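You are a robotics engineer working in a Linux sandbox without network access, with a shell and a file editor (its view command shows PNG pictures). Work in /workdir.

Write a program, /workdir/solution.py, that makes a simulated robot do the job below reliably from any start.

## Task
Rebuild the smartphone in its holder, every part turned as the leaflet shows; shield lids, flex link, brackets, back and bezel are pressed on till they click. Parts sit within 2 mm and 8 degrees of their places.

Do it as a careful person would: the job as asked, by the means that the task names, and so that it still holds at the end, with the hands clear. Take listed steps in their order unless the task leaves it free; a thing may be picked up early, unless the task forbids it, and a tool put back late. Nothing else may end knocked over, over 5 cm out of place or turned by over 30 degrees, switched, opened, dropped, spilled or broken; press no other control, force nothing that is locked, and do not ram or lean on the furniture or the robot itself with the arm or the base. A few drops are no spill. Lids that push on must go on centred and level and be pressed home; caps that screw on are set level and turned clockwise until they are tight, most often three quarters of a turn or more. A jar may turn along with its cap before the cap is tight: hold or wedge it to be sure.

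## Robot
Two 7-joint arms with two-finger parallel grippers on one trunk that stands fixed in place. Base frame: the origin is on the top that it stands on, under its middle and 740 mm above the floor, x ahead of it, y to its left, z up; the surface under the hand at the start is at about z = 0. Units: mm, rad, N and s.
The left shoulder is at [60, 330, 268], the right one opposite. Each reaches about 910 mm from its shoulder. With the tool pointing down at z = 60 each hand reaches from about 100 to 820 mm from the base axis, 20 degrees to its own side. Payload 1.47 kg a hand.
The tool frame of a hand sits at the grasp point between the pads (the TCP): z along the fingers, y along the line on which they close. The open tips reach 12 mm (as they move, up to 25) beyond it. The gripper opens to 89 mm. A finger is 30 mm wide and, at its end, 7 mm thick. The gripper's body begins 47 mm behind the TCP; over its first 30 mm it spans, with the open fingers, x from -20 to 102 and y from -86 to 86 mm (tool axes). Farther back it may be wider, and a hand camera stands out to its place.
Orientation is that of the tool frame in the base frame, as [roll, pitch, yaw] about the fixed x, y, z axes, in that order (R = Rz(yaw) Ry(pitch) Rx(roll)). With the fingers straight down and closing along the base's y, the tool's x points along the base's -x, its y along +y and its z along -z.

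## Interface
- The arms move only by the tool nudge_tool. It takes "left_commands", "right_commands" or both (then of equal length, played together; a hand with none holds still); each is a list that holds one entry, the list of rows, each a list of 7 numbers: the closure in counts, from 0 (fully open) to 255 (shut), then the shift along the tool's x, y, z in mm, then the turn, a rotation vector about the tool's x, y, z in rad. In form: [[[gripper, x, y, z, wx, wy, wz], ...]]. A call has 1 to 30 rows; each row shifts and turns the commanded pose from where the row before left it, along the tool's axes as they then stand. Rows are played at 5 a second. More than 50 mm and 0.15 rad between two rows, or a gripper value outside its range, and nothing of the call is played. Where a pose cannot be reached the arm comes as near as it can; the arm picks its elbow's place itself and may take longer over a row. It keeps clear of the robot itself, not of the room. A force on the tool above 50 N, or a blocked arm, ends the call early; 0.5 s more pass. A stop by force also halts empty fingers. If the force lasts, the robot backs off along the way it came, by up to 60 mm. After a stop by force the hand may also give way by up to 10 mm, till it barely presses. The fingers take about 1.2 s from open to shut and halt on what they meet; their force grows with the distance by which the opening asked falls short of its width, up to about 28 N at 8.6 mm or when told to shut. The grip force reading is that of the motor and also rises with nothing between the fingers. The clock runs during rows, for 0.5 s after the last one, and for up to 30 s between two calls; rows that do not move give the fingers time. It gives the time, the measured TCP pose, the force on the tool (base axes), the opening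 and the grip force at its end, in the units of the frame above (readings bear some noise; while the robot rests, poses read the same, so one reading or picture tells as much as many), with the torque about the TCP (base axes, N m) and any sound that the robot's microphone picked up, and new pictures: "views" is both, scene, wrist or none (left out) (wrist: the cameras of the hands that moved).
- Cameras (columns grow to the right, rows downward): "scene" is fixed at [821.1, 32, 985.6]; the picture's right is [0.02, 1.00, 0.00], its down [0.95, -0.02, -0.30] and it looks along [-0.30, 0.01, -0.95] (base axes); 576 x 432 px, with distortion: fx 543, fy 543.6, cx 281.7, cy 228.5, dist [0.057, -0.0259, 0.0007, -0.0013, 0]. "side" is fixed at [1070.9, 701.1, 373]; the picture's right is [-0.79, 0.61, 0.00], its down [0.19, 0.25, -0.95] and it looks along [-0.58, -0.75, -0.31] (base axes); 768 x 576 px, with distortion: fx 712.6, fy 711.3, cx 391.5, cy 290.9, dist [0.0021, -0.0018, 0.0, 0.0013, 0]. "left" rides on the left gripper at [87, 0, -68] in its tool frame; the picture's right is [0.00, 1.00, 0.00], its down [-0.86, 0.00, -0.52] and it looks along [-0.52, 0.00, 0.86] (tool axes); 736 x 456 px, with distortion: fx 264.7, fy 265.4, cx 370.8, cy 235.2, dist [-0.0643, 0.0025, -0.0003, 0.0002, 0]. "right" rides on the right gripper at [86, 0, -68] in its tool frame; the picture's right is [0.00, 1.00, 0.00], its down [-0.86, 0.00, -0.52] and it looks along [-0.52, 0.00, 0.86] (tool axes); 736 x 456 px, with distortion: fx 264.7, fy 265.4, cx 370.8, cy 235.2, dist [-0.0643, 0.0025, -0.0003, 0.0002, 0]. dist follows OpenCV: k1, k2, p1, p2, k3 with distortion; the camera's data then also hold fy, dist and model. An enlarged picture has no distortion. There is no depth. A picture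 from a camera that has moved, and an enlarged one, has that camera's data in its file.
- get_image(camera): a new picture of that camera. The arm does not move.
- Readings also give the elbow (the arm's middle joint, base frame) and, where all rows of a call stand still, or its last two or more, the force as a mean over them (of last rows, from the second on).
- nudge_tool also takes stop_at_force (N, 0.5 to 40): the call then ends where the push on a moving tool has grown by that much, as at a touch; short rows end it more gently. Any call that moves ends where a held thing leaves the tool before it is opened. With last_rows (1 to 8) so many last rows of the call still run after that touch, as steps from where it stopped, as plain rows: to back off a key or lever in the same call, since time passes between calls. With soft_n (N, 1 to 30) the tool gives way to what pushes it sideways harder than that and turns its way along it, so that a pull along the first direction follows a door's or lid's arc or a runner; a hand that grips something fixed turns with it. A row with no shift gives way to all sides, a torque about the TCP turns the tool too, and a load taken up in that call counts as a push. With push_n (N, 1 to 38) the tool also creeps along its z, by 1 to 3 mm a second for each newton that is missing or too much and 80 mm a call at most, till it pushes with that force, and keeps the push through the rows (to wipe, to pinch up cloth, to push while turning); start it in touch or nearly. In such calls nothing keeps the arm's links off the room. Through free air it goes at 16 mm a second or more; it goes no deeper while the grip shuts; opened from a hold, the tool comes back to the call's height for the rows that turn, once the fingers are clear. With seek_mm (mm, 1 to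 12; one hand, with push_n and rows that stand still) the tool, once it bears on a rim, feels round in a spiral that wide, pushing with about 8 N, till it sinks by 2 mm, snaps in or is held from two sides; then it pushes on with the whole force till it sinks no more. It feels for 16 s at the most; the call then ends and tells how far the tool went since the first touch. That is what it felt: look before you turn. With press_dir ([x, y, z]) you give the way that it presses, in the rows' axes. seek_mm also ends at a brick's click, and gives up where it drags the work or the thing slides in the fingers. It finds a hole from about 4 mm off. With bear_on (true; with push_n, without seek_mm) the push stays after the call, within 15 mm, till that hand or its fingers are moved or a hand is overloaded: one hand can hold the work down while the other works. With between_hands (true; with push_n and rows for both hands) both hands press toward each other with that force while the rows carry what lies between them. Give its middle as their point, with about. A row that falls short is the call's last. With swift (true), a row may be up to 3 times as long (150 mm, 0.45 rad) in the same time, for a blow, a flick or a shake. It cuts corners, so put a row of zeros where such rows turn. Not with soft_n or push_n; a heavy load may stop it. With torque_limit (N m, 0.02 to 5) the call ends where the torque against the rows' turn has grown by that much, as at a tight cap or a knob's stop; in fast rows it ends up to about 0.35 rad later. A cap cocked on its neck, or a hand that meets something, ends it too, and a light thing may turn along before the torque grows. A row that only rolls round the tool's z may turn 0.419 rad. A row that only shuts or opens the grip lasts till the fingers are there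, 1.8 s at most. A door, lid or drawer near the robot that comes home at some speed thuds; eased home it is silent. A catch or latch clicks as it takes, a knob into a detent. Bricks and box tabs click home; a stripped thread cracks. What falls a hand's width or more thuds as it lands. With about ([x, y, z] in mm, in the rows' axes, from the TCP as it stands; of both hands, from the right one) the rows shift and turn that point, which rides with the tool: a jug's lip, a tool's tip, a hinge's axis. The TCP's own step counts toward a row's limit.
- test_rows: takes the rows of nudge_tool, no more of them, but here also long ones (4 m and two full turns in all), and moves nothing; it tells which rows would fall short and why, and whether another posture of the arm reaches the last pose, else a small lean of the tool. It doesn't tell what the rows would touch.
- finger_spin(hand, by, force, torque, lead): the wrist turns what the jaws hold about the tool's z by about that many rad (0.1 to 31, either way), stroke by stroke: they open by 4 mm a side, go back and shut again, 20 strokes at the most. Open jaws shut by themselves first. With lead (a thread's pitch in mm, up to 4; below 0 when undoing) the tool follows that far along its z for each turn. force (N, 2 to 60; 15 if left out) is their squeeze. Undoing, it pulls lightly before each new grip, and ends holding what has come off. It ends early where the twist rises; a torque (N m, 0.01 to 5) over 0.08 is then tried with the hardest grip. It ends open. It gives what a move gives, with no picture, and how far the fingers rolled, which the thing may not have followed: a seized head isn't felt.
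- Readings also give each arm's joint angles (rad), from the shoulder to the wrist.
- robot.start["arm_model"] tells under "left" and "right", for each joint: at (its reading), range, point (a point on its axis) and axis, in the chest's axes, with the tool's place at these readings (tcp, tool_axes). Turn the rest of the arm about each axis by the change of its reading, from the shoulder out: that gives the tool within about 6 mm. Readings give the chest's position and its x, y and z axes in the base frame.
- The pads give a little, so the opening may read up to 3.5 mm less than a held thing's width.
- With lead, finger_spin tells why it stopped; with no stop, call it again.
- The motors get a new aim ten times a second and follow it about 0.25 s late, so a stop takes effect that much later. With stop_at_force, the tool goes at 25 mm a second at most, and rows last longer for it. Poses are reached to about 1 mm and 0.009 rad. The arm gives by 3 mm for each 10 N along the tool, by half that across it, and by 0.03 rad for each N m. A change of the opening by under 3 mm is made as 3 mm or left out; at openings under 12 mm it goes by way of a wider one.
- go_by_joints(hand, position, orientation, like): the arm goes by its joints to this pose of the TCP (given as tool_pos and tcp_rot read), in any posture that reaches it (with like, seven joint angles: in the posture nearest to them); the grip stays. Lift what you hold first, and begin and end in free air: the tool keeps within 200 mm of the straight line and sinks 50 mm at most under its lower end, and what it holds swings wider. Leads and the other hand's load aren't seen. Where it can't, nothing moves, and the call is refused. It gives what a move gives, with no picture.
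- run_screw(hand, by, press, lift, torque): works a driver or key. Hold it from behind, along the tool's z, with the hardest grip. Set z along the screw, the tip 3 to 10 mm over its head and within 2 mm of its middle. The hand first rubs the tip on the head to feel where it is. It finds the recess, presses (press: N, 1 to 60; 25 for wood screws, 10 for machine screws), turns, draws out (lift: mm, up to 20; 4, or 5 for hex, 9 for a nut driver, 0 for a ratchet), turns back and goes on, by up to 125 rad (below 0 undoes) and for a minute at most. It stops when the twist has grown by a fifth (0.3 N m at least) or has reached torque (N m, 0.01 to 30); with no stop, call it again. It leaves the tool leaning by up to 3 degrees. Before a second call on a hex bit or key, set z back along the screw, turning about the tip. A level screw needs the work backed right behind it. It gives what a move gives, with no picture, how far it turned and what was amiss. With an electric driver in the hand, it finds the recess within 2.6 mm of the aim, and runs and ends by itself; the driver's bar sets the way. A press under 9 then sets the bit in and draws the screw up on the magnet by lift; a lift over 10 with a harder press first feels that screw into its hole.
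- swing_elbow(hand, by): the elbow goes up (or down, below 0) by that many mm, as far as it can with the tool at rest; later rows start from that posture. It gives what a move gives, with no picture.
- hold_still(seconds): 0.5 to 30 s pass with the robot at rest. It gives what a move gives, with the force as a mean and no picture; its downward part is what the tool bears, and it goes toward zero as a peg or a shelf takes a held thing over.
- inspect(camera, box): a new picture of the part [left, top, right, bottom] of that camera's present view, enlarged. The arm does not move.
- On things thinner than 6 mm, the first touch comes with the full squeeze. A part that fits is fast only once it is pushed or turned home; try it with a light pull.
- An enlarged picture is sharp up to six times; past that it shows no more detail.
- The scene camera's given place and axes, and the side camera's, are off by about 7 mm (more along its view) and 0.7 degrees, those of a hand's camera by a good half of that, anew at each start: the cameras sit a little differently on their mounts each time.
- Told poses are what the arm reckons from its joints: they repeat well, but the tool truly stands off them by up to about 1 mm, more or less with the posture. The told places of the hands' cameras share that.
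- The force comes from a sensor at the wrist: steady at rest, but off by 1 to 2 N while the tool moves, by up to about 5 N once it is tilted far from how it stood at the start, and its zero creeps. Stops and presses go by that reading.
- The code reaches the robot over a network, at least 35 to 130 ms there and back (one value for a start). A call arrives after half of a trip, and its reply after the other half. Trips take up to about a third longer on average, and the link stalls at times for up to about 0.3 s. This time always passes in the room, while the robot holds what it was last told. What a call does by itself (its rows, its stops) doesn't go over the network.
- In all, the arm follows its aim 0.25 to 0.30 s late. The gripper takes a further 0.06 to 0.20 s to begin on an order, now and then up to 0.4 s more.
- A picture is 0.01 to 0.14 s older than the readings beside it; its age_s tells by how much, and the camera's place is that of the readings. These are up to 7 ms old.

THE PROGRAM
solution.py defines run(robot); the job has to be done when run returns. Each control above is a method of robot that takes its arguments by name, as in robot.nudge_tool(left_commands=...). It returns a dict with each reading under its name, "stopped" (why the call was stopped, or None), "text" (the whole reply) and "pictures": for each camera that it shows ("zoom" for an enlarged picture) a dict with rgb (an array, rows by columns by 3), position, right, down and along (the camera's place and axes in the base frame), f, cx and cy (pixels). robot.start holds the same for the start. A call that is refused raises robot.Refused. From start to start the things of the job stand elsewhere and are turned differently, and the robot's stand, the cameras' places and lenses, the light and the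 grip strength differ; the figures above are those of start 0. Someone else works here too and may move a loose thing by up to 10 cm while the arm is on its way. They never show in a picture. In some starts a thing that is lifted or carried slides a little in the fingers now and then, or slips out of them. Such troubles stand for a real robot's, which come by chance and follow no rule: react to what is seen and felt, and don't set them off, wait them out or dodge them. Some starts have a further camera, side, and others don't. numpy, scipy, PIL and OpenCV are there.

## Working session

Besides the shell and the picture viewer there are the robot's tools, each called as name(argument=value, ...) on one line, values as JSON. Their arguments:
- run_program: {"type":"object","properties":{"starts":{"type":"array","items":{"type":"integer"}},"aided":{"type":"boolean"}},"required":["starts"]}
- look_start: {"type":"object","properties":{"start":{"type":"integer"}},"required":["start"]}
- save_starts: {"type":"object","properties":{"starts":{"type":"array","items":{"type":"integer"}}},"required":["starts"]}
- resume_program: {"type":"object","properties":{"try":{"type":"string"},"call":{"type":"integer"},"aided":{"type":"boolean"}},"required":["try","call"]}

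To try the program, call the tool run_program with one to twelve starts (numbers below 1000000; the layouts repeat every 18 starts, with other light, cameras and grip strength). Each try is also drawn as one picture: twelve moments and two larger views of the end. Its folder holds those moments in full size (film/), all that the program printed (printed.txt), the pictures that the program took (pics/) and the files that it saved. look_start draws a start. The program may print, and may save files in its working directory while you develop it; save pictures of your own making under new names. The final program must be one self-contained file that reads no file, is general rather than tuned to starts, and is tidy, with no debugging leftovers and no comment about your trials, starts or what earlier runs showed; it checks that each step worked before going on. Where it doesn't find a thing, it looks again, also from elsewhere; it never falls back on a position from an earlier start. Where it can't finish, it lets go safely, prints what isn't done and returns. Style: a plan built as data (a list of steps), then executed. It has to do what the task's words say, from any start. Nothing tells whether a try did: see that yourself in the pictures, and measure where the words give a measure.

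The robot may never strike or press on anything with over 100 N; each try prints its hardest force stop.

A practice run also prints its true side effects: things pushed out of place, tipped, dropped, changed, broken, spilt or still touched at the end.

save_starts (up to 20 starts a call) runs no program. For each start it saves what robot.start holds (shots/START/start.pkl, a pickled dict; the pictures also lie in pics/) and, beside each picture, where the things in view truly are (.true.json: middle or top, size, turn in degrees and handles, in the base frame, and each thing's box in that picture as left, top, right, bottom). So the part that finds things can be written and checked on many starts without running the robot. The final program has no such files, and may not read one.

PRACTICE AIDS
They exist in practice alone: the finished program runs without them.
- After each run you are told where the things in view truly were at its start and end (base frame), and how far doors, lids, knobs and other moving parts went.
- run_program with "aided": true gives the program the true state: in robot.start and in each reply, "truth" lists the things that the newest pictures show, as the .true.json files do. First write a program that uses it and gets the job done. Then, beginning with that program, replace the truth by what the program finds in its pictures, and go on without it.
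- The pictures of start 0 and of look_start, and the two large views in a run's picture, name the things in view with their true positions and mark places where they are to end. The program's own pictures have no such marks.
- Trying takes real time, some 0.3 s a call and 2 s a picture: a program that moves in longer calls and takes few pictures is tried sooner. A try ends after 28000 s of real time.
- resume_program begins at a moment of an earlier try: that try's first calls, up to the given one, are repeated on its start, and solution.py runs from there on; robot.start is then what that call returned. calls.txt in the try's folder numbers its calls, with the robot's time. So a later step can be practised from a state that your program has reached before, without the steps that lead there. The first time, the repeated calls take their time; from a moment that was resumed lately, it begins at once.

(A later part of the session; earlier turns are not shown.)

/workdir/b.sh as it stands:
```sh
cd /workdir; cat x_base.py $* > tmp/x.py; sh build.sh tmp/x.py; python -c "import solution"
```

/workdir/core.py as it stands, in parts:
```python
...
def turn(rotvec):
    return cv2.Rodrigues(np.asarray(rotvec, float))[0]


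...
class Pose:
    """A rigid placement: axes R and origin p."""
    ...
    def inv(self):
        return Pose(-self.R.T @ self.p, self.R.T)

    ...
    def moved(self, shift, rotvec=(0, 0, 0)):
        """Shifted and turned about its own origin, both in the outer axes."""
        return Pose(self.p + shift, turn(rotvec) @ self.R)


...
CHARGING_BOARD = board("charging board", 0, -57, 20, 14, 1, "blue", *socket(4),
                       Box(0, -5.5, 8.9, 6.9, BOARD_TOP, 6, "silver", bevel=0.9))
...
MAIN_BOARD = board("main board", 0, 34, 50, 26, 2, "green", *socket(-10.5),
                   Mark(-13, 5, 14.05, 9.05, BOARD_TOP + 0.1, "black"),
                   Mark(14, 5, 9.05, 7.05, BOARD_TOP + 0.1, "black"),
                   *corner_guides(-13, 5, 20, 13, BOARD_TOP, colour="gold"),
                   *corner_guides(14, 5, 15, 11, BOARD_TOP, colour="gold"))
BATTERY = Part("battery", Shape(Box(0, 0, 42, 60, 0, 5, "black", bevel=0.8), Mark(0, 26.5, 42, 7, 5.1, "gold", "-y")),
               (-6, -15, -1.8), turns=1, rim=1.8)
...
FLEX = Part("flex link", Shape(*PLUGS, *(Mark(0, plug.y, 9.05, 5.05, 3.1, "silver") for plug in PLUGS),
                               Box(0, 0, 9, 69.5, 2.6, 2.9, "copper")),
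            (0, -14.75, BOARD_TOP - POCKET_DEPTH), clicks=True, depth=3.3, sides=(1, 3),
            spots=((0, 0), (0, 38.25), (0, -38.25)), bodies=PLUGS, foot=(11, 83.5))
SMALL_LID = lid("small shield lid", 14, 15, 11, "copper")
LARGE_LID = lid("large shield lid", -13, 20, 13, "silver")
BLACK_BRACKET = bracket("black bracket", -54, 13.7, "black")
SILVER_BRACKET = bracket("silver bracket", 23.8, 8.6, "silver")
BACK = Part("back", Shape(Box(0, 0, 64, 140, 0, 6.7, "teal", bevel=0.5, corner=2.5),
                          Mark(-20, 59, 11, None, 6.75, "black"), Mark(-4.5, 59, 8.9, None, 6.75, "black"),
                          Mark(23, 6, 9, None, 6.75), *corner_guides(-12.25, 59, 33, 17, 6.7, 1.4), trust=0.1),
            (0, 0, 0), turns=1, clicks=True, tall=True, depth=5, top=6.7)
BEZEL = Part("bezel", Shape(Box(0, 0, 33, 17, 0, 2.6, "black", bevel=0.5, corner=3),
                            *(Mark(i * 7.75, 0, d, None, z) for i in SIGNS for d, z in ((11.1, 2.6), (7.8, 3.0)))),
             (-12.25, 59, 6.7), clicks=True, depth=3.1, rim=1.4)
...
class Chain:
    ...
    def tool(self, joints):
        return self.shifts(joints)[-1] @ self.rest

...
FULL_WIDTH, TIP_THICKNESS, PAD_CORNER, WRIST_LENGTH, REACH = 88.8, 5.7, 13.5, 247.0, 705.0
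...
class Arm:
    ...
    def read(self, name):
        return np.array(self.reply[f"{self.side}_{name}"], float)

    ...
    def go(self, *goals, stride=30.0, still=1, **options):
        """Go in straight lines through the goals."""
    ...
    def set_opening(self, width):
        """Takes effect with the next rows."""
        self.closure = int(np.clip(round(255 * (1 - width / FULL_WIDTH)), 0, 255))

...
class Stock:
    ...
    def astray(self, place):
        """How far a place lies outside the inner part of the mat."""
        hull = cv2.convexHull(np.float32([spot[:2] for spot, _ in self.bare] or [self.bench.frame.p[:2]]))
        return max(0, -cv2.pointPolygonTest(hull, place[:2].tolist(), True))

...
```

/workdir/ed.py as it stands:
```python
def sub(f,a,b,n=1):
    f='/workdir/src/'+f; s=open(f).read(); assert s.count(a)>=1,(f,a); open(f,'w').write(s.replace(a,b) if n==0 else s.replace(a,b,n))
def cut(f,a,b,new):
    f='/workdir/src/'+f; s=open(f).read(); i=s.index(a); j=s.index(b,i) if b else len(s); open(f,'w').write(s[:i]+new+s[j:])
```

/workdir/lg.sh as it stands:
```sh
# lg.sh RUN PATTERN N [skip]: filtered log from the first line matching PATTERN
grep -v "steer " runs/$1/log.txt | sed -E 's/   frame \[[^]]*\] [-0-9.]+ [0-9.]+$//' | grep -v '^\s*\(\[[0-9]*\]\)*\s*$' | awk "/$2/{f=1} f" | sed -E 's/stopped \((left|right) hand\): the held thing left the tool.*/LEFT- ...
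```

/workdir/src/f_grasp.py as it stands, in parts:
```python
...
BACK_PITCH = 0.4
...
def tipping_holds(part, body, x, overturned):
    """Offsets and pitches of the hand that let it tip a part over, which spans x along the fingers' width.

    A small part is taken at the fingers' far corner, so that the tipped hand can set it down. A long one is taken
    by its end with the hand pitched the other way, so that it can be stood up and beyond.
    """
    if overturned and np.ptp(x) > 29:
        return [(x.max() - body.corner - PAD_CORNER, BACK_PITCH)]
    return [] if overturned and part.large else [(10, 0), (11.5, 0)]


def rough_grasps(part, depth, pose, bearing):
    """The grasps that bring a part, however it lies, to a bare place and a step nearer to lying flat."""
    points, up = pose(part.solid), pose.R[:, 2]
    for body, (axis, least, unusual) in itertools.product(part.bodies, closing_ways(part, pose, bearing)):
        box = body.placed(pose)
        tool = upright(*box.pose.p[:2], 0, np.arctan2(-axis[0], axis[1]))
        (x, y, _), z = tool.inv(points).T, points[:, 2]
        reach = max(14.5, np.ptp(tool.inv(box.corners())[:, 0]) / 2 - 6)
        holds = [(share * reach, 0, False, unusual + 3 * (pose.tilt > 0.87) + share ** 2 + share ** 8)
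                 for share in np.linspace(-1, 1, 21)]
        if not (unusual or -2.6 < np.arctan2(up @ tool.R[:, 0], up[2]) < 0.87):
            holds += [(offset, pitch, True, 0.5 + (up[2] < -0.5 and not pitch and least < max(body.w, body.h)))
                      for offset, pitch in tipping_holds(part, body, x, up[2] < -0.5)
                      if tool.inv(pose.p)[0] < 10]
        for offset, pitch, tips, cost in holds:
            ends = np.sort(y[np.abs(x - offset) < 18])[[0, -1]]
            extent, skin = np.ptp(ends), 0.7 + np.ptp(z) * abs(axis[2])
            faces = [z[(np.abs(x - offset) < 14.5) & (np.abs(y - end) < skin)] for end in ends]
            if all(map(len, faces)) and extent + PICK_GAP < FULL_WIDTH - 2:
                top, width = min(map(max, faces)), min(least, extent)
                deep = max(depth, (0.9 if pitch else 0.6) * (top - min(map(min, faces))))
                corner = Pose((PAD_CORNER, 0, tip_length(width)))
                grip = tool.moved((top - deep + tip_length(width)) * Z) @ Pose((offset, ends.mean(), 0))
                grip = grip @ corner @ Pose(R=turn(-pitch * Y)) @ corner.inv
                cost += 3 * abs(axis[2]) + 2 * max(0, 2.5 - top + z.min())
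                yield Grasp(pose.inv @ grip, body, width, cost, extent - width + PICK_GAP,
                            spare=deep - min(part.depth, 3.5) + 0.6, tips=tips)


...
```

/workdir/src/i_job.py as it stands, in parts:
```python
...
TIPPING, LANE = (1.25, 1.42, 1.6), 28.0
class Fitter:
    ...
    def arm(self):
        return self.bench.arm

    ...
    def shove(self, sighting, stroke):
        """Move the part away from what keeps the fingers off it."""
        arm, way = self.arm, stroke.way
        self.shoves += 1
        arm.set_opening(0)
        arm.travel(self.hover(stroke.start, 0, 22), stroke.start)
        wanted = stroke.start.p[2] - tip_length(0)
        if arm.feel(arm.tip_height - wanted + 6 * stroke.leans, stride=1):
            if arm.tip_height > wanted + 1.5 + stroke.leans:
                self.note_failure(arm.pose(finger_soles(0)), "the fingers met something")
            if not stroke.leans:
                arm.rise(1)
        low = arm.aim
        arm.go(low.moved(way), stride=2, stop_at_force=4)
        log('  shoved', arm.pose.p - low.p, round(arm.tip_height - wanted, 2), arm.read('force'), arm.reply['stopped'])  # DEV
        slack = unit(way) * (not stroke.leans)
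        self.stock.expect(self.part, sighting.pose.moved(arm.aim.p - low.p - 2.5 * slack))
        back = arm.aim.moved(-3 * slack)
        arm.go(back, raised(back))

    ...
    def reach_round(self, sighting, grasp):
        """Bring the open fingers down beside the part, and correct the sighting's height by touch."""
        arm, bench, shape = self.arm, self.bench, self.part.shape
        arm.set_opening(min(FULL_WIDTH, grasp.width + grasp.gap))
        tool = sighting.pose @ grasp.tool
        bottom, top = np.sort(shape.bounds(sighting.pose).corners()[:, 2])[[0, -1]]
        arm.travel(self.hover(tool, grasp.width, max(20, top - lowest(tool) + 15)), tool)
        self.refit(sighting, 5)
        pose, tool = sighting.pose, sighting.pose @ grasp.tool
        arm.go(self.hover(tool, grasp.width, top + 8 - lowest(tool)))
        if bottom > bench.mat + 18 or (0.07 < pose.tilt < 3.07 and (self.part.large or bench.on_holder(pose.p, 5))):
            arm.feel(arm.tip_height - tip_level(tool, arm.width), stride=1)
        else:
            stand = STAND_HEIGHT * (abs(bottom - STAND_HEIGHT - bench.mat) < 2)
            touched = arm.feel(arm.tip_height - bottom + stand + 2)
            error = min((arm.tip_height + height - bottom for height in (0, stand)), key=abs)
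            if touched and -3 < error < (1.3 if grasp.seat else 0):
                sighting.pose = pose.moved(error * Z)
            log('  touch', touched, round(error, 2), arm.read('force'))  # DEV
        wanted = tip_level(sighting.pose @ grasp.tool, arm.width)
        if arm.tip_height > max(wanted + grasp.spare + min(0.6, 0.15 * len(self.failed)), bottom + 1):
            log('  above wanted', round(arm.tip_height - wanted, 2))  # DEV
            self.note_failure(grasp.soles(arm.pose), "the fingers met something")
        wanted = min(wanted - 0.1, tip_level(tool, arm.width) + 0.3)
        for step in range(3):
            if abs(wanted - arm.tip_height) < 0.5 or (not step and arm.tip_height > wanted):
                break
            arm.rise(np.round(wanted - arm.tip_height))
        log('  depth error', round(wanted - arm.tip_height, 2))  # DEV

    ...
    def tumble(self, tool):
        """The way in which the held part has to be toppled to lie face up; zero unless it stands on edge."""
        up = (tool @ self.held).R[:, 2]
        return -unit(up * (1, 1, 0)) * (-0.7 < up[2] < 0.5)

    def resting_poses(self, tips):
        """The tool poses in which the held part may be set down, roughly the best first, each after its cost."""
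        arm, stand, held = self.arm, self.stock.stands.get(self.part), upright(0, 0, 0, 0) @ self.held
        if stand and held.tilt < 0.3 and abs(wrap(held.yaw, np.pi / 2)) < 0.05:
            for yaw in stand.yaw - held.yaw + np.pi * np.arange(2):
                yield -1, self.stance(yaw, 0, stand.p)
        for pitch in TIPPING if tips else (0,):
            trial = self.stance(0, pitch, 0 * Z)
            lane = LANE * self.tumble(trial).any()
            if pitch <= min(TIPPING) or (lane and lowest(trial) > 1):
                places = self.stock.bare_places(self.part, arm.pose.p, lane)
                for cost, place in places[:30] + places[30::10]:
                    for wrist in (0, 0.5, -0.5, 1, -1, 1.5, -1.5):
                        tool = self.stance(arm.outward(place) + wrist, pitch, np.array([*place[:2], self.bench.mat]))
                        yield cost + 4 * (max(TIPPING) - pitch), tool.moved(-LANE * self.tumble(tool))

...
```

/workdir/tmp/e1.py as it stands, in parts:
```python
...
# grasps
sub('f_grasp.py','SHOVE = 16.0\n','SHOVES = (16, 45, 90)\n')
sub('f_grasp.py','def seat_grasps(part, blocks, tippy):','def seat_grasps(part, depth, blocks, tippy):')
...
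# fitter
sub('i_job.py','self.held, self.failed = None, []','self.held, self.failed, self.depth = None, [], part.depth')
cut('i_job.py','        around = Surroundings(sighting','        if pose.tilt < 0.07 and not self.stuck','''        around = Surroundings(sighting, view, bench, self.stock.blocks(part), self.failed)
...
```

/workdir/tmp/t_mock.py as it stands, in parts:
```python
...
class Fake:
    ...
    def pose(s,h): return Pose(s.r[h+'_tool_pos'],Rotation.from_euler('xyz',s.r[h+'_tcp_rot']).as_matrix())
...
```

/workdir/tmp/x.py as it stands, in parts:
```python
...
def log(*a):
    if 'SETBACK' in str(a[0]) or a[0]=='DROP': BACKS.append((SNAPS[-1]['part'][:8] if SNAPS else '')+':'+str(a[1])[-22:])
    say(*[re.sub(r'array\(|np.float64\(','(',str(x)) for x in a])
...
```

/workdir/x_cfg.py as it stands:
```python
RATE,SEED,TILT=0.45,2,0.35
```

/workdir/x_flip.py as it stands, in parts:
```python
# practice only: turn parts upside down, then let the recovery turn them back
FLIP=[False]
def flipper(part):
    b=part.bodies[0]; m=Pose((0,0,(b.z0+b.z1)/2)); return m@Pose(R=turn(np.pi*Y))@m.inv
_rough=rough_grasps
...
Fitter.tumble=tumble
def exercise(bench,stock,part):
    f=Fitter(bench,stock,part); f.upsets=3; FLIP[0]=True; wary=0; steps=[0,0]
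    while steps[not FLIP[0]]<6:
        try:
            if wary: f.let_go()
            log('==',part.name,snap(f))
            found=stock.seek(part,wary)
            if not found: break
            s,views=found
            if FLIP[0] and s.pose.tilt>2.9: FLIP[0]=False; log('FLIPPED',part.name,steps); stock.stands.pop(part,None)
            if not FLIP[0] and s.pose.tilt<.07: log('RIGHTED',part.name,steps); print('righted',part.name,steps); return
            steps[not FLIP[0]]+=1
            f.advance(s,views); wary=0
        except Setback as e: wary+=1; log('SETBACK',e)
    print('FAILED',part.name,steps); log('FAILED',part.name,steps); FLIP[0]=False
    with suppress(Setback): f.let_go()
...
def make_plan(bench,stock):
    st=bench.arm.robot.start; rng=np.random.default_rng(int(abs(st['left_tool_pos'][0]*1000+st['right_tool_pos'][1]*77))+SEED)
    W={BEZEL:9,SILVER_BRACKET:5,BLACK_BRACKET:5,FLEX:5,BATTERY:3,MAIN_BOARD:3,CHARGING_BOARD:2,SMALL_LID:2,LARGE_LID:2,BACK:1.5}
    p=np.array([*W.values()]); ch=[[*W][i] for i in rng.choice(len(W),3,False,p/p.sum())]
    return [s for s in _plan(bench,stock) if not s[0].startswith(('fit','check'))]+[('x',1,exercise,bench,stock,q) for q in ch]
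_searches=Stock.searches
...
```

```bash
cd /workdir && W=190 X='steer\|TEXT\|resight\|refit\|depth err' sh lg.sh 046_start2 '== charging' 34 | grep -v "refit\|depth err"
```

```text
== charging board 203.8
[34] truth [546.0, 240.0, 16.0] tilt 0 yaw 90.0
[35] close charging board [545.46 239.9 15.43] [('charging ', ([545.66, 239.9 , 15.45]), 0, (0.94), 0.0)]
 choose left costs [0.5] 0.5 w 22.0 tool [-0.01 -9.99 25.32] [ 127.3 -127.3 0. ] seat False lift 0.0 0.0 tips True
 touch True -0.04 [-0.7 0.5 2.8]
 shut 22.1 18.5 [0.5 0.2 0.2]
 aside -1.0 [554.73 239.91 38.22] [180. 0. 0.] [-0. 0. 0.]
 down True [ 0.27 0.19 -0.32] [0.3 0.3 3.3] [ 0.2 0.41 -0.02 2.11 0.01 0.63 0.17]
== charging board 257.2
[38] truth [545.0, 240.0, 16.0] tilt 0 yaw 90.0
comb [545.39 240.06 3.47] [(([544., 240., 10.]), 0, (0.81), 0.0), (([544., 240., 9.]), 15, (0.8), 0.0), (([544., 240., 9.]), 0, (0.78), 0.0), (([544., 241., 9.]), 0, (0.74), 0.0), (([544., 2
[39][40] close charging board [544.05 240.45 9.52] [('charging ', ([545.35, 239.88, 15.66]), 0, (0.91), 0.0)]
 choose left costs [0.5] 0.5 w 22.0 tool [ -0.01 -10. 25.32] [-127.3 127.3 -0. ] seat False lift 0.0 0.0 tips True
 touch True -0.03 [-0.7 0.1 2.5]
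 shut 22.1 18.0 [ 0.5 0.2 -0.2]
 aside -1.0 [554.38 239.44 37.89] [180. -0.1 0. ] [-0. -0. 0.]
 down True [0.52 0.16 0.01] [-0.2 0.1 2.5] [ 0.19 0.41 -0.01 2.11 0.01 0.63 0.17]
== charging board 307.1
[43] truth [546.0, 240.0, 16.0] tilt 0 yaw 90.0
comb [545.63 240. 3.47] [(([544., 240., 9.]), 14, (0.79), 0.0), (([544., 240., 10.]), 0, (0.78), 0.0), (([544., 240., 10.]), 0, (0.78), 0.0), (([544., 240., 10.]), 0, (0.74), 0.0), (([544., 
[44][45] close charging board [544.43 239.72 9.34] [('charging ', ([545.65, 239.56, 15.75]), 0, (0.94), 0.0)]
 choose left costs [0.5] 0.5 w 22.0 tool [-0.01 -9.99 25.32] [-127.3 127.3 -0. ] seat False lift 0.0 0.0 tips True
 touch True -0.01 [-0.4 0. 2.8]
 shut 22.1 17.9 [ 0.1 0.1 -0.5]
 aside -1.0 [554.74 239.76 38.37] [180. 0. 0.] [0. 0. 0.]
 down True [0.36 0.24 0.13] [-0.4 0.2 2.5] [ 0.19 0.4 -0.01 2.11 0.01 0.62 0.17]
== charging board 357.7
[48] truth [545.0, 240.0, 16.0] tilt 0 yaw 90.0
```

```bash
cd /workdir && for s in "7 flex" "10 flex" "14 flex" "6 flex"; do set -- $s; echo "######## $1"; W=170 sh lg.sh 046_start$1 "== $2" 400 | awk '/^(FAILED|RIGHTED)/{print;exit} {print}' | grep -v "refit\|^\(\[[0-9]*\]\)*comb\|TEXT.*changed by\|false touch\|^==" | sed -E 's/seat False lift 0.0 0.0//; s/close flex link \[[^]]*\]//' | grep -v '^\(\[[0-9]*\]\)* *\[\]$' | head -42; done
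```

```text
######## 7
[44] truth [480.0, 310.0, 14.0] tilt 0 yaw 90.0
[45]  [('flex link', ([480.21, 309.83, 14.83]), 0, (0.94), 0.0)]
 choose left costs [0.5] 0.5 w 11.0 tool [ 0. 38.98 27.85] [114.7 114.7 -23.2]  tips True
 touch True 1.14 [-1.7 0.1 2.5]
 depth error 0.13
 shut 10.7 15.2 [-0.7 0.6 -0.5]
 aside 15.25 [555.38 487.69 77.08] [-86.9 -67.4 -74.7] [-24.37 -94.92 -0. ]
 down True [-0.38 -0.19 -0.48] [-0.2 1.6 2.2] [ 0.18 0.64 -0.03 2.13 -1.6 1.38 2.76]
 swept None
[48] truth [543.0, 439.0, 5.0] tilt 180 yaw 167.0
[51]  [('flex link', ([543.35, 438.89, 5.92]), 180, (0.86), 0.0)]
FLIPPED flex link [1, 0]
 choose left costs [0.5] 0.5 w 11.0 tool [ -0.02 -38.96 -24.85] [-18. -17.9 -88.7]  tips True
 touch True 1.28 [-2.1 -0.7 2.6]
 above wanted 1.4
SETBACK the fingers met something
[54][55][56]  [('flex link', ([543.31, 439.02, 6.09]), 180, (0.85), (0.05))]
 choose left costs [4.52, 4.33] SHOVE [543.24 387.73 29.7 ] [178.8 -20.7 0. ] [10.26 43.81 -0. ]
[57] shoved [ 2.86 12.47 -0.89] -0.69 [-0.1 0.2 -0.2] stopped in row 9 (left hand): the force on the tool changed by as much as was asked; the commanded pose now lies on 
[58] truth [542.0, 453.0, 5.0] tilt 180 yaw 173.0
[60]  [('flex link', ([542.23, 452.6 , 6.13]), 178, (0.86), (0.0))]
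 choose left costs [3.48] 0.61 w 11.0 tool [ -0.99 -38.96 -24.62] [-19.6 -16.2 -88.3]  tips True
 touch True 1.3 [-2.2 -0.7 2.7]
 above wanted 1.4
SETBACK the fingers met something
[63][64][65]  [('flex link', ([541.97, 452.71, 6.01]), 178, (0.87), (0.05))]
 choose left costs [7.03, 5.08] SHOVE [543.85 402.19 29.56] [179.7 -10.5 0. ] [ 5.26 44.69 -0. ]
[66] shoved [0.25 3.91 0.17] 0.16 [-0.4 0.3 -0.4] stopped in row 4 (left hand): the force on the tool changed by as much as was asked; the commanded pose now lies on the 
[67] truth [543.0, 456.0, 5.0] tilt 180 yaw 173.0
[68]  [('flex link', ([543.05, 455.81, 3.85]), 0, (0.56), (0.05))]
[69]  [('flex link', ([543.05, 455.93, 6.23]), 180, (0.87), (0.05))]
 choose left costs [5.99, 6.0] 3.81 w 11.0 tool [ -0.01 -49.83 -21.56] [ 0.1 -0. 90. ]  tips False
 touch True 0.07 [-1. 0.3 2.5]
 depth error -0.57
 shut 10.7 16.0 [-1. 0.2 2.8]
 aside 11.67 [509.89 478.11 29.7 ] [177.7 28.6 0. ] [-0. 0. 0.]
 down True [-0.09 0.59 -0.3 ] [-1.6 0. 2.2] [-0.27 0.35 -0.04 2.23 0.03 0.56 -0.02]
[72] truth [557.0, 494.0, 5.0] tilt 180 yaw -72.0
[74]  [('flex link', ([556.89, 493.93, 5.56]), 180, (0.8), 0.0)]
 choose left costs [0.6] 0.5 w 11.0 tool [ 0.02 39.01 -24.84] [ 18. -18. 88.7]  tips True
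 touch True 1.62 [-1. 0.5 2.4]
 above wanted 1.73
######## 10
[88] truth [480.0, 210.0, 14.0] tilt 0 yaw 90.0
[89]  [('flex link', ([479.86, 209.21, 14.62]), 0, (0.9), 0.0)]
 choose left costs [0.5] 0.5 w 11.0 tool [ 0. -38.92 27.85] [-114.8 114.8 23.1]  tips True
 touch True 1.46 [-1.6 -0.4 2.5]
 depth error -0.6
 shut 10.8 16.0 [-0.3 -0.5 -0.5]
 aside 15.32 [553.89 387.31 76.71] [-95.2 -60.2 -81.8] [-42.1 -88.49 -0. ]
 down True [ 0.21 -0.21 -0.61] [-2. -1.1 2. ] [ 0.38 0.6 -0.01 2.2 -1.59 1.4 2.79]
 swept None
[92] truth [562.0, 325.0, 5.0] tilt 180 yaw 151.0
[95]  [('flex link', ([562.22, 324.2 , 6.3 ]), 180, (0.78), 0.0)]
FLIPPED flex link [1, 0]
 choose left costs [3.55] 3.55 w 11.0 tool [ 0.01 -28.02 -21.52] [ 0.2 0.1 -90. ]  tips False
 touch True -0.09 [-1.5 -1. 2.2]
 depth error -0.49
 shut 10.8 15.6 [-1.5 -0.7 2.2]
 aside 12.16 [562.21 365.92 29.6 ] [ 139.3 -114. 0. ] [ 0. -0. 0.]
 down True [-0.21 -0.02 -0.3 ] [-1.2 -0.8 2.3] [-0.09 0.42 0.02 2.11 -0.01 0.61 -1.44]
[98] truth [556.0, 394.0, 5.0] tilt 180 yaw -169.0
[100]  [('flex link', ([556.44, 393.74, 6.33]), 179, (0.85), 0.0)]
 choose left costs [0.53] 0.53 w 11.0 tool [ -0.3 -39.1 -24.79] [-18.6 -17.6 -88.5]  tips True
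 touch True 0.73 [-2.1 -0.2 1.8]
 depth error -0.63
 TEXT 810.1 stopped in row 1 (left hand): the held thing left the tool; the commanded pose is now the measured one
 shut 10.0 0.1 [-2. -0.8 1.8]
SETBACK the fingers lost it
[103][104][105]  [('flex link', ([555.95, 393.52, 6.3 ]), 180, (0.81), (0.05))]
 choose left costs [0.51] 0.51 w 11.0 tool [ -0.11 -39.08 -24.33] [-18.3 -17.9 -88.6]  tips True
 touch True 0.82 [-2.1 -0.2 1.9]
 depth error -1.25
 shut 18.4 0.3 [-1.8 0.4 3.2]
SETBACK the fingers lost it
[108] truth [556.0, 395.0, 5.0] tilt 180 yaw -160.0
[109][110]  [('flex link', ([556.24, 393.76, 5.93]), 179, (0.79), (0.1))]
 choose left costs [0.64] 0.55 w 11.0 tool [ -0.41 -39.03 -23.76] [-18.7 -17.3 -88.5]  tips True
 touch True 1.06 [-1.1 -1. 2.6]
 above wanted 2.07
SETBACK the fingers met something
[113][114][115]  [('flex link', ([556.37, 393.82, 6.18]), 179, (0.83), 0.15000000000000002)]
 choose left costs [4.54, 3.95] SHOVE [543.44 389.26 29.79] [ 146.9 -104. 0. ] [42.44 14.96 -0. ]
[116] shoved [10.06 3.64 -0.77] -0.67 [-1. -0.8 -0.4] stopped in row 8 (left hand): the force on the tool changed by as much as was asked; the commanded pose now lies on 
[119]  [('flex link', ([556.23, 393.98, 6.26]), 180, (0.84), 0.15000000000000002)]
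######## 14
[96] truth [480.0, 260.0, 14.0] tilt 0 yaw 90.0
[97]  [('flex link', ([480.42, 259.74, 16.42]), 0, (0.89), 0.0)]
 choose left costs [0.5] 0.5 w 11.0 tool [ -0. -39. 27.85] [-114.7 114.7 23.3]  tips True
 touch True -0.6 [-1. -0.2 4.2]
 depth error 0.13
 TEXT 732.5 stopped in row 2 (left hand): the held thing left the tool; the commanded pose is now the measured one
 shut 10.4 4.2 [-0.3 -0.1 -0.6]
SETBACK the fingers lost it
[100][101][102]  [('flex link', ([479.82, 259.66, 14.2 ]), 0, (0.88), (0.05))]
 choose left costs [0.5] 0.5 w 11.0 tool [ -0.01 -38.96 27.35] [-114.7 114.7 23.2]  tips True
 touch True 1.66 [-1.5 0.2 2.3]
 depth error 0.36
 shut 11.2 15.7 [-0.4 0.1 -0.5]
 aside 16.63 [389.47 291.83 77.28] [ 72.8 -77.4 62.5] [ 6.13 97.81 -0. ]
 down True [ 0.43 -0.03 -0.78] [-0.3 1.1 2.7] [-1.13 0.66 0.58 2.3 0.73 1.36 -2.7 ]
 swept None
[105] truth [393.0, 329.0, 18.0] tilt 162 yaw 4.0
[108]  [('flex link', ([392.7 , 328.54, 19.29]), 162, (0.84), 0.0)]
 choose left costs [0.03] 0.03 w 11.0 tool [ -0.22 -31.02 -20.34] [ 14. 14.8 -89.1]  tips False
 depth error -0.28
 shut 10.8 17.6 [-0.2 -0.4 -0.3]
 aside 12.94 [424.81 281.26 29.92] [179.6 -11.9 0. ] [-0. 0. -0.]
 down True [ 0.49 -0.16 -0.02] [-1.2 -0.2 2.6] [ 0.06 0.09 0.07 2.62 -0.01 0.44 0.01]
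[111] truth [386.0, 286.0, 5.0] tilt 180 yaw 82.0
[113]  [('flex link', ([386.48, 286.29, 6.03]), 180, (0.89), 0.0)]
FLIPPED flex link [3, 0]
 choose left costs [0.5] 0.5 w 11.0 tool [ -0.02 39. -24.34] [ 18. -17.9 88.7]  tips True
 touch True 0.88 [-1.1 -0.1 2.6]
 depth error -1.56
 TEXT 888.3 stopped in row 1 (left hand): the held thing left the tool; the commanded pose is now the measured one
 shut 10.0 0.4 [0.1 0.7 1.1]
SETBACK the fingers lost it
[116] truth [387.0, 280.0, 5.0] tilt 180 yaw 97.0
[117][118]  [('flex link', ([386.66, 280.16, 5.72]), 177, (0.85), (0.0))]
 choose left costs [2.17] 0.67 w 11.0 tool [ -1.44 -38.95 -23.49] [-20.4 -15.3 -88. ]  tips True
 touch True 1.57 [-2.3 -0.3 7.9]
 above wanted 2.69
SETBACK the fingers met something
[121][122][123]  [('flex link', ([386.79, 280.2 , 6.09]), 180, (0.87), (0.05))]
 choose left costs [4.5, 4.07] SHOVE [436.4 285.98 29.78] [119.7 134.4 0. ] [-44.7 -5.21 -0. ]
[124] shoved [-4.4 -0.58 0.52] 1.1 [0.1 0.1 2.1] stopped in row 5 (left hand): the force on the tool changed by as much as was asked; the commanded pose now lies on the r
[127]  [('flex link', ([384.15, 280.08, 5.79]), 179, (0.88), (0.05))]
######## 6
[37] truth [480.0, 210.0, 14.0] tilt 0 yaw 90.0
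[38]  [('flex link', ([479.81, 209.79, 15. ]), 0, (0.89), 0.0)]
 choose left costs [0.5] 0.5 w 11.0 tool [ -0. -38.96 27.85] [-114.7 114.7 23.2]  tips True
 touch True 0.64 [-1. -0.2 4.4]
 depth error 0.39
 shut 10.9 14.7 [ 0.6 -0.6 0.1]
 aside 16.41 [580.1 400.7 77.13] [ 84.3 -69.4 72.5] [-18.77 96.19 -0. ]
 TEXT 253.4 LEFT-TOOL
SETBACK the left arm was stopped: LEFT-TOOL
[41] truth [475.0, 345.0, 19.0] tilt 3 yaw -170.0
[42][43][44]  [('back', ([454.96, 319.86, 17.17]), 0, (0.86), 0.0)]
 posture off [-0.02 0.02 -0.3 2.08 0.34 1.18 -2.05] [-0.32 0.02 0. 2.08 0.34 1.17 -2.05]
[46]survey 346.7530121240904 66 [('headphone', ([654., 365.]), (0.94)), ('vibration', ([349., 307.]), (0.88)), ('back', ([454., 320.]), (0.84)), ('bezel', ([596., 329.]),
[52][53][54]  [('flex link', ([474.74, 344.69, 19.1 ]), 3, (0.86), 0.0)]
 choose left costs [0.52] 0.52 w 11.0 tool [ 0.18 -37.62 27.92] [-116.6 116.8 20.7]  tips True
 touch False -1.53 [ 0.1 -0.1 -0.2]
 depth error -0.46
 shut 10.9 18.2 [ 0. -0.5 0. ]
 aside 14.77 [556.11 404.19 77.49] [ 85. -68.9 73. ] [-20.77 95.77 -0. ]
 down True [ 0.39 0.41 -0.69] [ 0.2 -1.1 2.6] [-0.63 0.85 0.01 1.72 1.13 1.66 -2.61]
 swept None
[57] truth [531.0, 471.0, 4.0] tilt 3 yaw -172.0
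[58][59]  [('flex link', ([531.09, 470.32, 3.78]), 0, (0.75), 0.0)]
[60]  [('flex link', ([530.99, 470.62, 3.75]), 3, (0.85), 0.0)]
 choose left costs [0.54] 0.54 w 11.0 tool [-0.32 37.64 27.88] [116.4 116.1 -19.6]  tips True
 touch True 1.05 [-1.2 -0.5 2.5]
 above wanted 0.79
SETBACK the fingers met something
[63][64][65]  [('flex link', ([531.05, 470.69, 4.06]), 3, (0.85), (0.05))]
 choose left costs [4.51, 3.79] SHOVE [544.62 472.66 29.4 ] [117.8 136.1 0. ] [-44.53 -6.47 -0. ]
[66] shoved [-45.72 -6.36 -0.78] -0.17 [-0.2 0. 0. ] None
[67] truth [512.0, 466.0, 4.0] tilt 3 yaw -148.0
[68]  [('flex link', ([510.99, 465.58, 2.32]), 0, (0.72), (0.0))]
[69]  [('flex link', ([511.34, 466.14, 3.57]), 3, (0.8), (0.0))]
 choose left costs [1.52] 0.54 w 11.0 tool [-0.35 37.73 27.87] [116.3 115.9 -19.7]  tips True
 touch True 1.08 [-0.8 -0.8 2.7]
 above wanted 1.0
SETBACK the fingers met something
[72][73][74]  [('flex link', ([511.34, 466. , 3.64]), 3, (0.84), (0.05))]
 choose left costs [5.55, 4.83] SHOVE [537.69 423.54 28.73] [173.1 49.4 0. ] [-23.73 38.23 -0. ]
[75] shoved [-10.49 17.26 -0.32] -0.29 [-0.4 0.3 0.6] stopped in row 12 (left hand): the force on the tool changed by as much as was asked; the commanded pose now lies on
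FAILED flex link [6, 0]
```

```bash
cd /workdir && for s in "4 bezel" "6 bezel" "9 bezel" "13 bezel" "12 main" "10 main"; do set -- $s; echo "######## $1"; W=160 sh lg.sh 046_start$1 "FLIPPED $2" 400 | awk '/^(FAILED|RIGHTED)/{print;exit} {print}' | grep -v "^\(\[[0-9]*\]\)*comb\|TEXT.*changed by\|false touch\|^==\|refit" | sed -E 's/seat False lift 0.0 0.0//; s/close [a-z ]* \[[^]]*\]//' | grep -v '^\(\[[0-9]*\]\)* *\[\]$' | head -27; done
```

```text
######## 4
FLIPPED bezel [5, 0]
 choose left costs [0.53] 0.53 w 17.0 tool [-10.67 0.23 -25.18] [ -35.3 0.8 -176.4]  tips True
 touch True 1.03 [-0.5 -0.1 2. ]
 above wanted 1.08
SETBACK the fingers met something
[68][69][70]  [('bezel', ([491.31, 543.26, 5.61]), 178, (0.81), (0.05))]
 choose left costs [0.65] 0.51 w 33.0 tool [ 0.09 -9. -21.88] [ 2.1 1.8 -90. ]  tips True
 touch True 0.79 [-0.4 -0.4 1.7]
 depth error -0.45
 shut 32.8 18.4 [ 0.6 -2.7 2.3]
 aside 11.39 [512.48 497.49 29.14] [103.7 -65.4 74.8] [-41.94 88.57 0. ]
 down True [ 0.02 -0.19 -0.44] [-1.3 -0.7 3.4] [-0.39 0.88 -0.5 1.82 1.36 1.74 -2.76]
 swept None
[74][75]  [('bezel', ([487.51, 551.16, 4. ]), 0, (0.53), 0.0)]
[76]  [('bezel', ([487.62, 550.91, 5.38]), 19, (0.54), 0.0)]
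 choose left costs [6.86, 4.83] DRAG [492.93 539.99 34.98] [180. -0. 0.] [-21.21 21.21 0. ]
[77] shoved [-1.23 1.01 0.89] -3.94 [-0.1 0.2 -0.4] stopped in row 3 (left hand): the force on the tool changed by as much as was asked; the commanded pose now 
[78][79]  [('bezel', ([487.45, 551.21, 4.15]), 0, (0.49), 0.0)]
[80]  [('bezel', ([487.67, 551.04, 5. ]), 17, (0.59), 0.0)]
 choose left costs [12.9, 5.64] DRAG [493.98 540.95 34.13] [180. -0. 0.] [-21.21 21.21 0. ]
[81] shoved [-2.48 2.75 1.2 ] -3.0 [-2. 0. 2.5] stopped in row 4 (left hand): the force on the tool changed by as much as was asked; the commanded pose now lies
[82][83]  [('bezel', ([487.68, 551.48, 5.01]), 0, (0.51), 0.0)]
[84]  [('bezel', ([487.63, 551.24, 5.24]), 16, (0.65), 0.0)]
 choose left costs [12.87, 6.74] DRAG [493.9 541.11 34.2 ] [180. -0. 0.] [-21.21 21.21 0. ]
[85] shoved [-7.8 8.59 1.01] -3.06 [-1.5 1.3 2.3] stopped in row 8 (left hand): the force on the tool changed by as much as was asked; the commanded pose now li
[86][87]  [('bezel', ([487.05, 551.52, 4.27]), 0, (0.56), 0.0)]
[88]  [('bezel', ([487.09, 551.51, 5.27]), 13, (0.57), 0.0)]
######## 6
FLIPPED bezel [5, 0]
 choose left costs [0.5] 0.5 w 33.0 tool [ 0.03 10.17 -21.27] [ 0.3 -0.4 90. ]  tips True
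 touch True 0.23 [-0.9 0.8 2.8]
 depth error -0.32
 shut 32.3 16.9 [-0.7 1.1 4.4]
 TEXT 1101.5 stopped in row 3 (left hand): the held thing left the tool; the commanded pose is now the measured one
SETBACK the fingers lost it
[136][137][138]  [('bezel', ([595.84, 368.95, 4.95]), 174, (0.65), (0.05))]
 choose left costs [0.82] 0.82 w 17.0 tool [-10.41 2.69 -23.94] [ -34.1 9.3 -175.2]  tips True
 touch True 2.69 [-1.4 -0.3 2.9]
 above wanted 2.95
SETBACK the fingers met something
[141][142][143]  [('bezel', ([596. , 369.11, 5.33]), 180, (0.75), (0.1))]
 choose left costs [1.12] 0.5 w 33.0 tool [ -0.03 -11.48 -20.83] [ -0. 0.1 -90. ]  tips True
 touch True 0.18 [-0.9 0.1 3.1]
 depth error -0.87
 shut 32.6 15.6 [-0.7 0.5 3.5]
 TEXT 1160.3 stopped in row 3 (left hand): the held thing left the tool; the commanded pose is now the measured one
SETBACK the fingers lost it
[146][147][148]  [('bezel', ([596.37, 366.36, 5.28]), 180, (0.83), 0.15000000000000002)]
 choose left costs [4.44] 0.51 w 33.0 tool [ -0.04 11.47 -20.32] [ 0. 0.1 90. ]  tips True
 touch True 8.68 [-2.3 1.1 3.1]
 above wanted 9.74
SETBACK the fingers met something
[151][152][153]  [('bezel', ([596.42, 366.77, 5.03]), 178, (0.65), 0.15000000000000002)]
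 choose left costs [5.01, 5.9] 0.59 w 17.0 tool [-10.88 0.75 -23.89] [ -36. 2.6 -176. ]  tips True
 touch True 1.77 [-1. 0. 2.8]
######## 9
FLIPPED bezel [1, 0]
 choose left costs [0.5] 0.5 w 17.0 tool [ 10.82 0.03 -25.14] [ 0.1 -23. -0. ]  tips True
 touch True 0.74 [-1.4 0.6 2.6]
 depth error -0.99
 shut 16.8 16.3 [-0.8 0.6 3. ]
 aside 5.8 [580.9 66.52 28.94] [ 87.6 -79.1 63.2] [-9.8 97.51 -0. ]
 down True [-0.1 0.18 1.16] [-1.6 -1.2 3.6] [ 0.32 0.79 -0.23 1.9 1.71 1.31 -2.63]
 swept None
[50][51]  [('bezel', ([576.31, 114.47, 4.97]), 0, (0.73), 0.0)]
[52]  [('bezel', ([576.4 , 114.4 , 5.14]), 0, (0.78), 0.0)]
RIGHTED bezel [1, 1]
######## 13
FLIPPED bezel [1, 0]
 choose left costs [0.5] 0.5 w 17.0 tool [-10.82 -0.02 -25.14] [ 35.9 0.1 176.4]  tips True
 touch True 0.47 [-0.5 -1.2 2.5]
 depth error -0.73
 shut 16.7 14.5 [-0.7 -0.2 2.7]
 aside 10.65 [593.26 394.5 29.7 ] [-80.2 -84.2 -57.9] [ 4.53 -97.9 -0. ]
 down True [0.64 0.1 0.9 ] [ 0.3 -0.8 1.9] [ 0.33 0.92 -0.04 1.61 -1.09 1.48 2.56]
 swept None
[112][113]  [('bezel', ([595.79, 352.04, 8.54]), 0, (0.42), 0.0)]
[114]  [('bezel', ([597.11, 351.64, 10.69]), 19, (0.75), 0.0)]
 choose left costs [0.01] 0.01 w 17.0 tool [-7.72 0.11 23.88] [177.3 -0.1 29.5]  tips False
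 touch True 0.15 [-0.4 -0.3 2.8]
 depth error 0.6
 shut 17.3 16.3 [-3.4 -0.4 1.4]
 aside 7.26 [616.83 394.05 33.54] [179.7 10.3 0. ] [-0. -0. -0.]
 down True [ 0.17 -0.15 -0.14] [-0.4 -0.1 2.5] [-0.11 0.56 0. 1.86 -0. 0.72 0. ]
[117][118]  [('bezel', ([615.57, 393.81, 5.35]), 0, (0.82), 0.0)]
RIGHTED bezel [1, 2]
######## 12
FLIPPED main board [1, 0]
 choose right costs [2.8] 2.8 w 54.0 tool [ -0.11 -9.94 -20.13] [-18.5 -18. -88.6]  tips True
 touch True 2.12 [-1.1 -0.6 2.6]
 above wanted 0.66
SETBACK the fingers met something
[91][92][93]  [('main boar', ([ 374.09, -372.15, 5.4 ]), 179, (0.81), (0.05))]
 choose right costs [6.45, 11.44] 6.36 w 30.0 tool [ 4.2 0.22 -19.28] [ 0. -0.9 180. ]  tips False
 touch True 1.63 [-1.6 0.2 2.9]
 above wanted 0.95
SETBACK the fingers met something
[96][97][98]  [('main boar', ([ 374.22, -371.78, 5.3 ]), 180, (0.68), (0.1))]
 choose right costs [6.8, 11.55] 2.8 w 54.0 tool [ -0.04 9.93 -20.21] [ 18.3 -18.2 88.6]  tips True
 touch True 2.41 [-1.3 -0.2 2.6]
 above wanted 0.97
SETBACK the fingers met something
[101][102][103]  [('main boar', ([ 374.3 , -372.25, 4.73]), 180, (0.79), 0.15000000000000002)]
 choose right costs [7.66, 13.29] 6.1 w 30.0 tool [ 4.26 0.01 -19.45] [ 0.2 0.1 -180. ]  tips False
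 touch True 2.13 [-1.2 -0.4 2.5]
 above wanted 1.35
SETBACK the fingers met something
[106][107][108]  [('main boar', ([ 374.02, -371.78, 5.47]), 179, (0.83), 0.15000000000000002)]
 choose right costs [10.37, 11.31] 7.0 w 30.0 tool [ 19.03 0.26 -19.28] [ 0.5 1. -180. ]  tips False
 touch True 1.64 [-1.3 -0.6 2.6]
 depth error -0.77
 shut 30.0 17.2 [1.3 1. 2.2]
 aside 6.7 [ 354.55 -310.39 30.13] [158.5 -85.3 0. ] [-0. -0. 0.]
 down True [ 0.25 -0.51 -1.13] [-1.3 -0.2 2.4] [ 0.09 -0.11 -0.03 2.87 -0.01 0.38 1.06]
######## 10
FLIPPED main board [1, 0]
 choose right costs [3.11] 3.11 w 54.0 tool [ 0.12 9.8 -20.1 ] [ 17.8 -18.2 88.7]  tips True
 touch True 2.02 [-0.5 -0.1 2.6]
 above wanted 0.69
SETBACK the fingers met something
[50][51][52]  [('main boar', ([ 572.19, -428.23, 5.91]), 180, (0.82), (0.05))]
 choose right costs [6.92, 12.03] 2.92 w 54.0 tool [ -0.06 9.72 -20.25] [ 17.9 -17.7 88.7]  tips True
 touch True 2.3 [ 0. -0.1 3.1]
 depth error -0.79
 shut 54.0 14.7 [-1. -0.3 5.7]
 aside 6.3 [ 581.61 -371.41 28.13] [-90.1 -77.1 -65. ] [-14.96 -96.85 -0. ]
 down True [ 0.09 -0.59 -0.63] [-0.7 -0.1 3.2] [-0.53 0.89 0.03 1.67 1.09 1.47 -2.6 ]
 swept None
[55] truth [575.0, -416.0, 6.0] tilt 0 yaw -9.0
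[56][57]  [('main boar', ([ 575.72, -416.49, 7.31]), 0, (0.83), 0.0)]
RIGHTED main board [1, 2]
```

```bash
cd /workdir && cat > tmp/e.py <<'E'
from ed import *
sub('f_grasp.py','return [(x.max() - body.corner - PAD_CORNER, BACK_PITCH)]','return [(x.max() - max(body.corner, 5.5 - body.z1 + body.z0) - PAD_CORNER, BACK_PITCH)]')
sub('f_grasp.py','''        if not (unusual or -2.6 < np.arctan2(up @ tool.R[:, 0], up[2]) < 0.87):
            holds += [(offset, pitch, True, 0.5 + (up[2] < -0.5 and not pitch and least < max(body.w, body.h)))''',
'''        if unusual < 1 and abs(up @ axis) < 0.6 and not -2.6 < np.arctan2(up @ tool.R[:, 0], up[2]) < 0.87:
            holds += [(offset, pitch, True, unusual + 0.5 + (up[2] < -0.5 and not pitch and np.ptp(x) > np.ptp(y)))''')
sub('f_grasp.py',''' and not pitch and np.ptp(x) > np.ptp(y)))''',''' and not pitch and least < max(body.w, body.h)))''')
sub('i_job.py','''        if arm.tip_height > max(wanted + grasp.spare + min(0.6, 0.15 * len(self.failed)), bottom + 1):''',
'''        ground = max(bottom, bench.mat + 1 if bottom > bench.mat - 2.5 else bottom)
        if arm.tip_height > max(wanted + grasp.spare + min(0.6, 0.15 * len(self.failed)), ground + 1):''')
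sub('i_job.py','''        self.shoves += 1
        arm.set_opening(0)''','''        self.shoves += 1
        arm.set_opening(0)''')
sub('i_job.py','''        arm.go(low.moved(way), stride=2, stop_at_force=4)
''','''        if not arm.go(low.moved(way), stride=2, stop_at_force=4):
            self.shoves += 2
''')
sub('i_job.py','''                        yield cost + 4 * (max(TIPPING) - pitch), tool.moved(-LANE * self.tumble(tool))''',
'''                        way = LANE * self.tumble(tool)
                        brink = self.stock.astray(place + 2 * way) if lane else 0
                        yield cost + 4 * (max(TIPPING) - pitch) + 0.2 * brink, tool.moved(-way)''')
sub('i_job.py','if stand and held.tilt < 0.3 and','if stand and not tips and held.tilt < 0.3 and')
E
PYTHONPATH=$PYTHONPATH:. python tmp/e.py; grep -n "ground = " src/i_job.py; sed -i 's/ground = max(bottom, bench.mat + 1 if bottom > bench.mat - 2.5 else bottom)/ground = bench.mat + 1 if -2.5 < bottom - bench.mat < 1 else bottom/' src/i_job.py
python - <<'E'
s=open('x_flip.py').read()
s=s.replace("FLIP=[False]","FLIP=[False]; HALF=[False]").replace("m@Pose(R=turn(np.pi*Y))@m.inv","m@Pose(R=turn(np.pi/2*X if HALF[0] else np.pi*Y))@m.inv")
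s=s.replace("def exercise(bench,stock,part):\n","def exercise(bench,stock,part,half):\n    HALF[0]=half\n")
s=s.replace("s.pose.tilt>2.9:","s.pose.tilt>(1.2 if half else 2.9):").replace("log('FLIPPED',part.name,steps)","log('FLIPPED',part.name,steps,round(s.pose.tilt,1))")
s=s.replace("while steps[not FLIP[0]]<6:","while steps[not FLIP[0]]<(3 if FLIP[0] else 6):")
s=s.replace("W={BEZEL:9,SILVER_BRACKET:5,BLACK_BRACKET:5,FLEX:5,BATTERY:3,MAIN_BOARD:3,CHARGING_BOARD:2,SMALL_LID:2,LARGE_LID:2,BACK:1.5}","W={BEZEL:3,SILVER_BRACKET:7,BLACK_BRACKET:7,FLEX:7,MAIN_BOARD:3,CHARGING_BOARD:3,SMALL_LID:3,LARGE_LID:3,BACK:2}")
s=s.replace("rng.choice(len(W),3,","rng.choice(len(W),4,").replace("exercise,bench,stock,q)","exercise,bench,stock,q,'brack' in q.name and rng.random()<.35)")
open('x_flip.py','w').write(s)
E
echo "RATE,SEED,TILT=0.45,3,0.35" > x_cfg.py; sh b.sh x_none.py && PYTHONPATH=$PYTHONPATH:. timeout 560 python tmp/t_mock.py 2>&1 | cut -c1-170 | grep -v "down\|cpu [0-9.]*$"; sh b.sh x_cfg.py x_flip.py
```

```text
189:        ground = max(bottom, bench.mat + 1 if bottom > bench.mat - 2.5 else bottom)
      TEXT 0.0 
===== flex link 180
 choose left costs [0.5] 0.5 w 11.0 tool [  0.   -36.49 -24.85] [-18.  -18.  -88.7] seat False lift 0.0 0.0 tips True
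 aside 17.33 [590.15 388.12  74.68] [-95.6 -59.9 -82.1] [-42.75 -88.18  -0.  ]
  swept None
===== main camera 180
 choose left costs [0.5] 0.5 w 14.0 tool [  0.    11.5  -21.43] [ 0. -0. 90.] seat False lift 0.0 0.0 tips True
 aside 10.17 [608.55 401.27  31.43] [-104.1  -65.   -75.1] [-42.98 -88.07   0.  ]
  swept None
===== earpiece 90
 choose right costs [4.44] 4.24 w 12.0 tool [ 0.   23.98 15.55] [ 69.3  69.3 -69.3] seat False lift 0.0 0.0 tips False
 aside 7.27 [ 431.96 -337.2    33.37] [180.   -1.8   0. ] [97.98 -1.92 -0.  ]
  swept None
===== bezel 180
 choose left costs [0.5] 0.5 w 33.0 tool [  0.    11.5  -21.34] [ 0. -0. 90.] seat False lift 0.0 0.0 tips True
 aside 12.33 [609.45 403.12  31.51] [-104.1  -65.   -75.1] [-42.98 -88.07   0.  ]
  swept None
===== back 180
 choose left costs [0.5] 0.5 w 64.0 tool [  0.    62.81 -17.55] [ 18.  -18.   88.7] seat False lift 0.0 0.0 tips True
 aside 24.0 [549.38 377.94 118.45] [-86.  -54.4 -88.6] [-41.99 -88.55  -0.  ]
  swept None
===== battery 180
 choose left costs [0.5] 0.5 w 42.0 tool [  0.   -26.26 -22.51] [-18.  -18.  -88.7] seat False lift 0.0 0.0 tips True
 aside 16.2 [567.88 403.52  53.96] [-94.3 -61.  -81.1] [-40.2  -89.38  -0.  ]
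  swept None
===== main board 180
 choose left costs [3.1] 3.1 w 54.0 tool [  0.     6.8  -20.24] [ 18.  -18.   88.7] seat False lift 0.0 0.0 tips True
 aside 14.22 [561.24 392.35  28.05] [134.3 -25.3  96.9] [-91.3   35.63  -0.  ]
  swept None
===== silver bracket 90
 choose left costs [0.5] 0.5 w 59.39999999999998 tool [ 0.   20.03 12.7 ] [ 69.3 -69.3  69.3] seat False lift 0.0 0.0 tips True
 aside 6.5 [542.23 399.76  28.05] [134.3 -25.3  96.9] [-0.  0. -0.]
===== silver bracket 180
 choose left costs [1.2] 1.2 w 8.6 tool [-26.81   0.   -23.21] [ -35.8    0.  -176.4] seat False lift 0.0 0.0 tips True
 aside 12.8 [555.41 390.64  54.03] [-95.2 -60.2 -81.8] [-41.99 -88.55  -0.  ]
  swept None
===== back 0
 choose left costs [16.99, 14.17, 15.83] SHOVE [407.34  88.15  30.01] [ 127.5 -127.     0. ] [90.    0.36 -0.  ]
  shoved [90.    0.36  0.  ] 0.0 [0. 0. 0.] None
===== small shield lid 0
 choose left costs [0.55, 0.02] 2.04 w 11 tool [ 9.   -0.   24.75] [180.  -0.   0.] seat True lift 0.0 -3.6 tips False
 aside 7.68 [397.58 223.28  29.99] [177.9 -27.5   0. ] [-0. -0. -0.]
```

```bash
cd /workdir && cat > tmp/e.py <<'E'
from ed import *
sub('f_grasp.py','''            holds += [(offset, pitch, True, unusual + 0.5 + (up[2] < -0.5 and not pitch and least < max(body.w, body.h)))
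                      for offset, pitch in tipping_holds(part, body, x, up[2] < -0.5)
                      if tool.inv(pose.p)[0] < 10]''','''            endwise = up[2] < -0.5 and least < max(body.w, body.h)
            holds += [(offset, pitch, True, unusual + (0.1 if pitch else 0.5 + endwise))
                      for offset, pitch in tipping_holds(part, body, x, up[2] < -0.5) if tool.inv(pose.p)[0] < 10]''')
E
PYTHONPATH=$PYTHONPATH:. python tmp/e.py; sh b.sh x_cfg.py x_flip.py; python chk.py | tail -2
```

```text
unknown attrs ['Refused', 'choice', 'default_rng', 'exc_info', 'go_by_joints', 'nudge_tool', 'process_time', 'sliding_window_view', 'stride_tricks', 'sub', 'time']
unused ['RATE', 'TILT']
```

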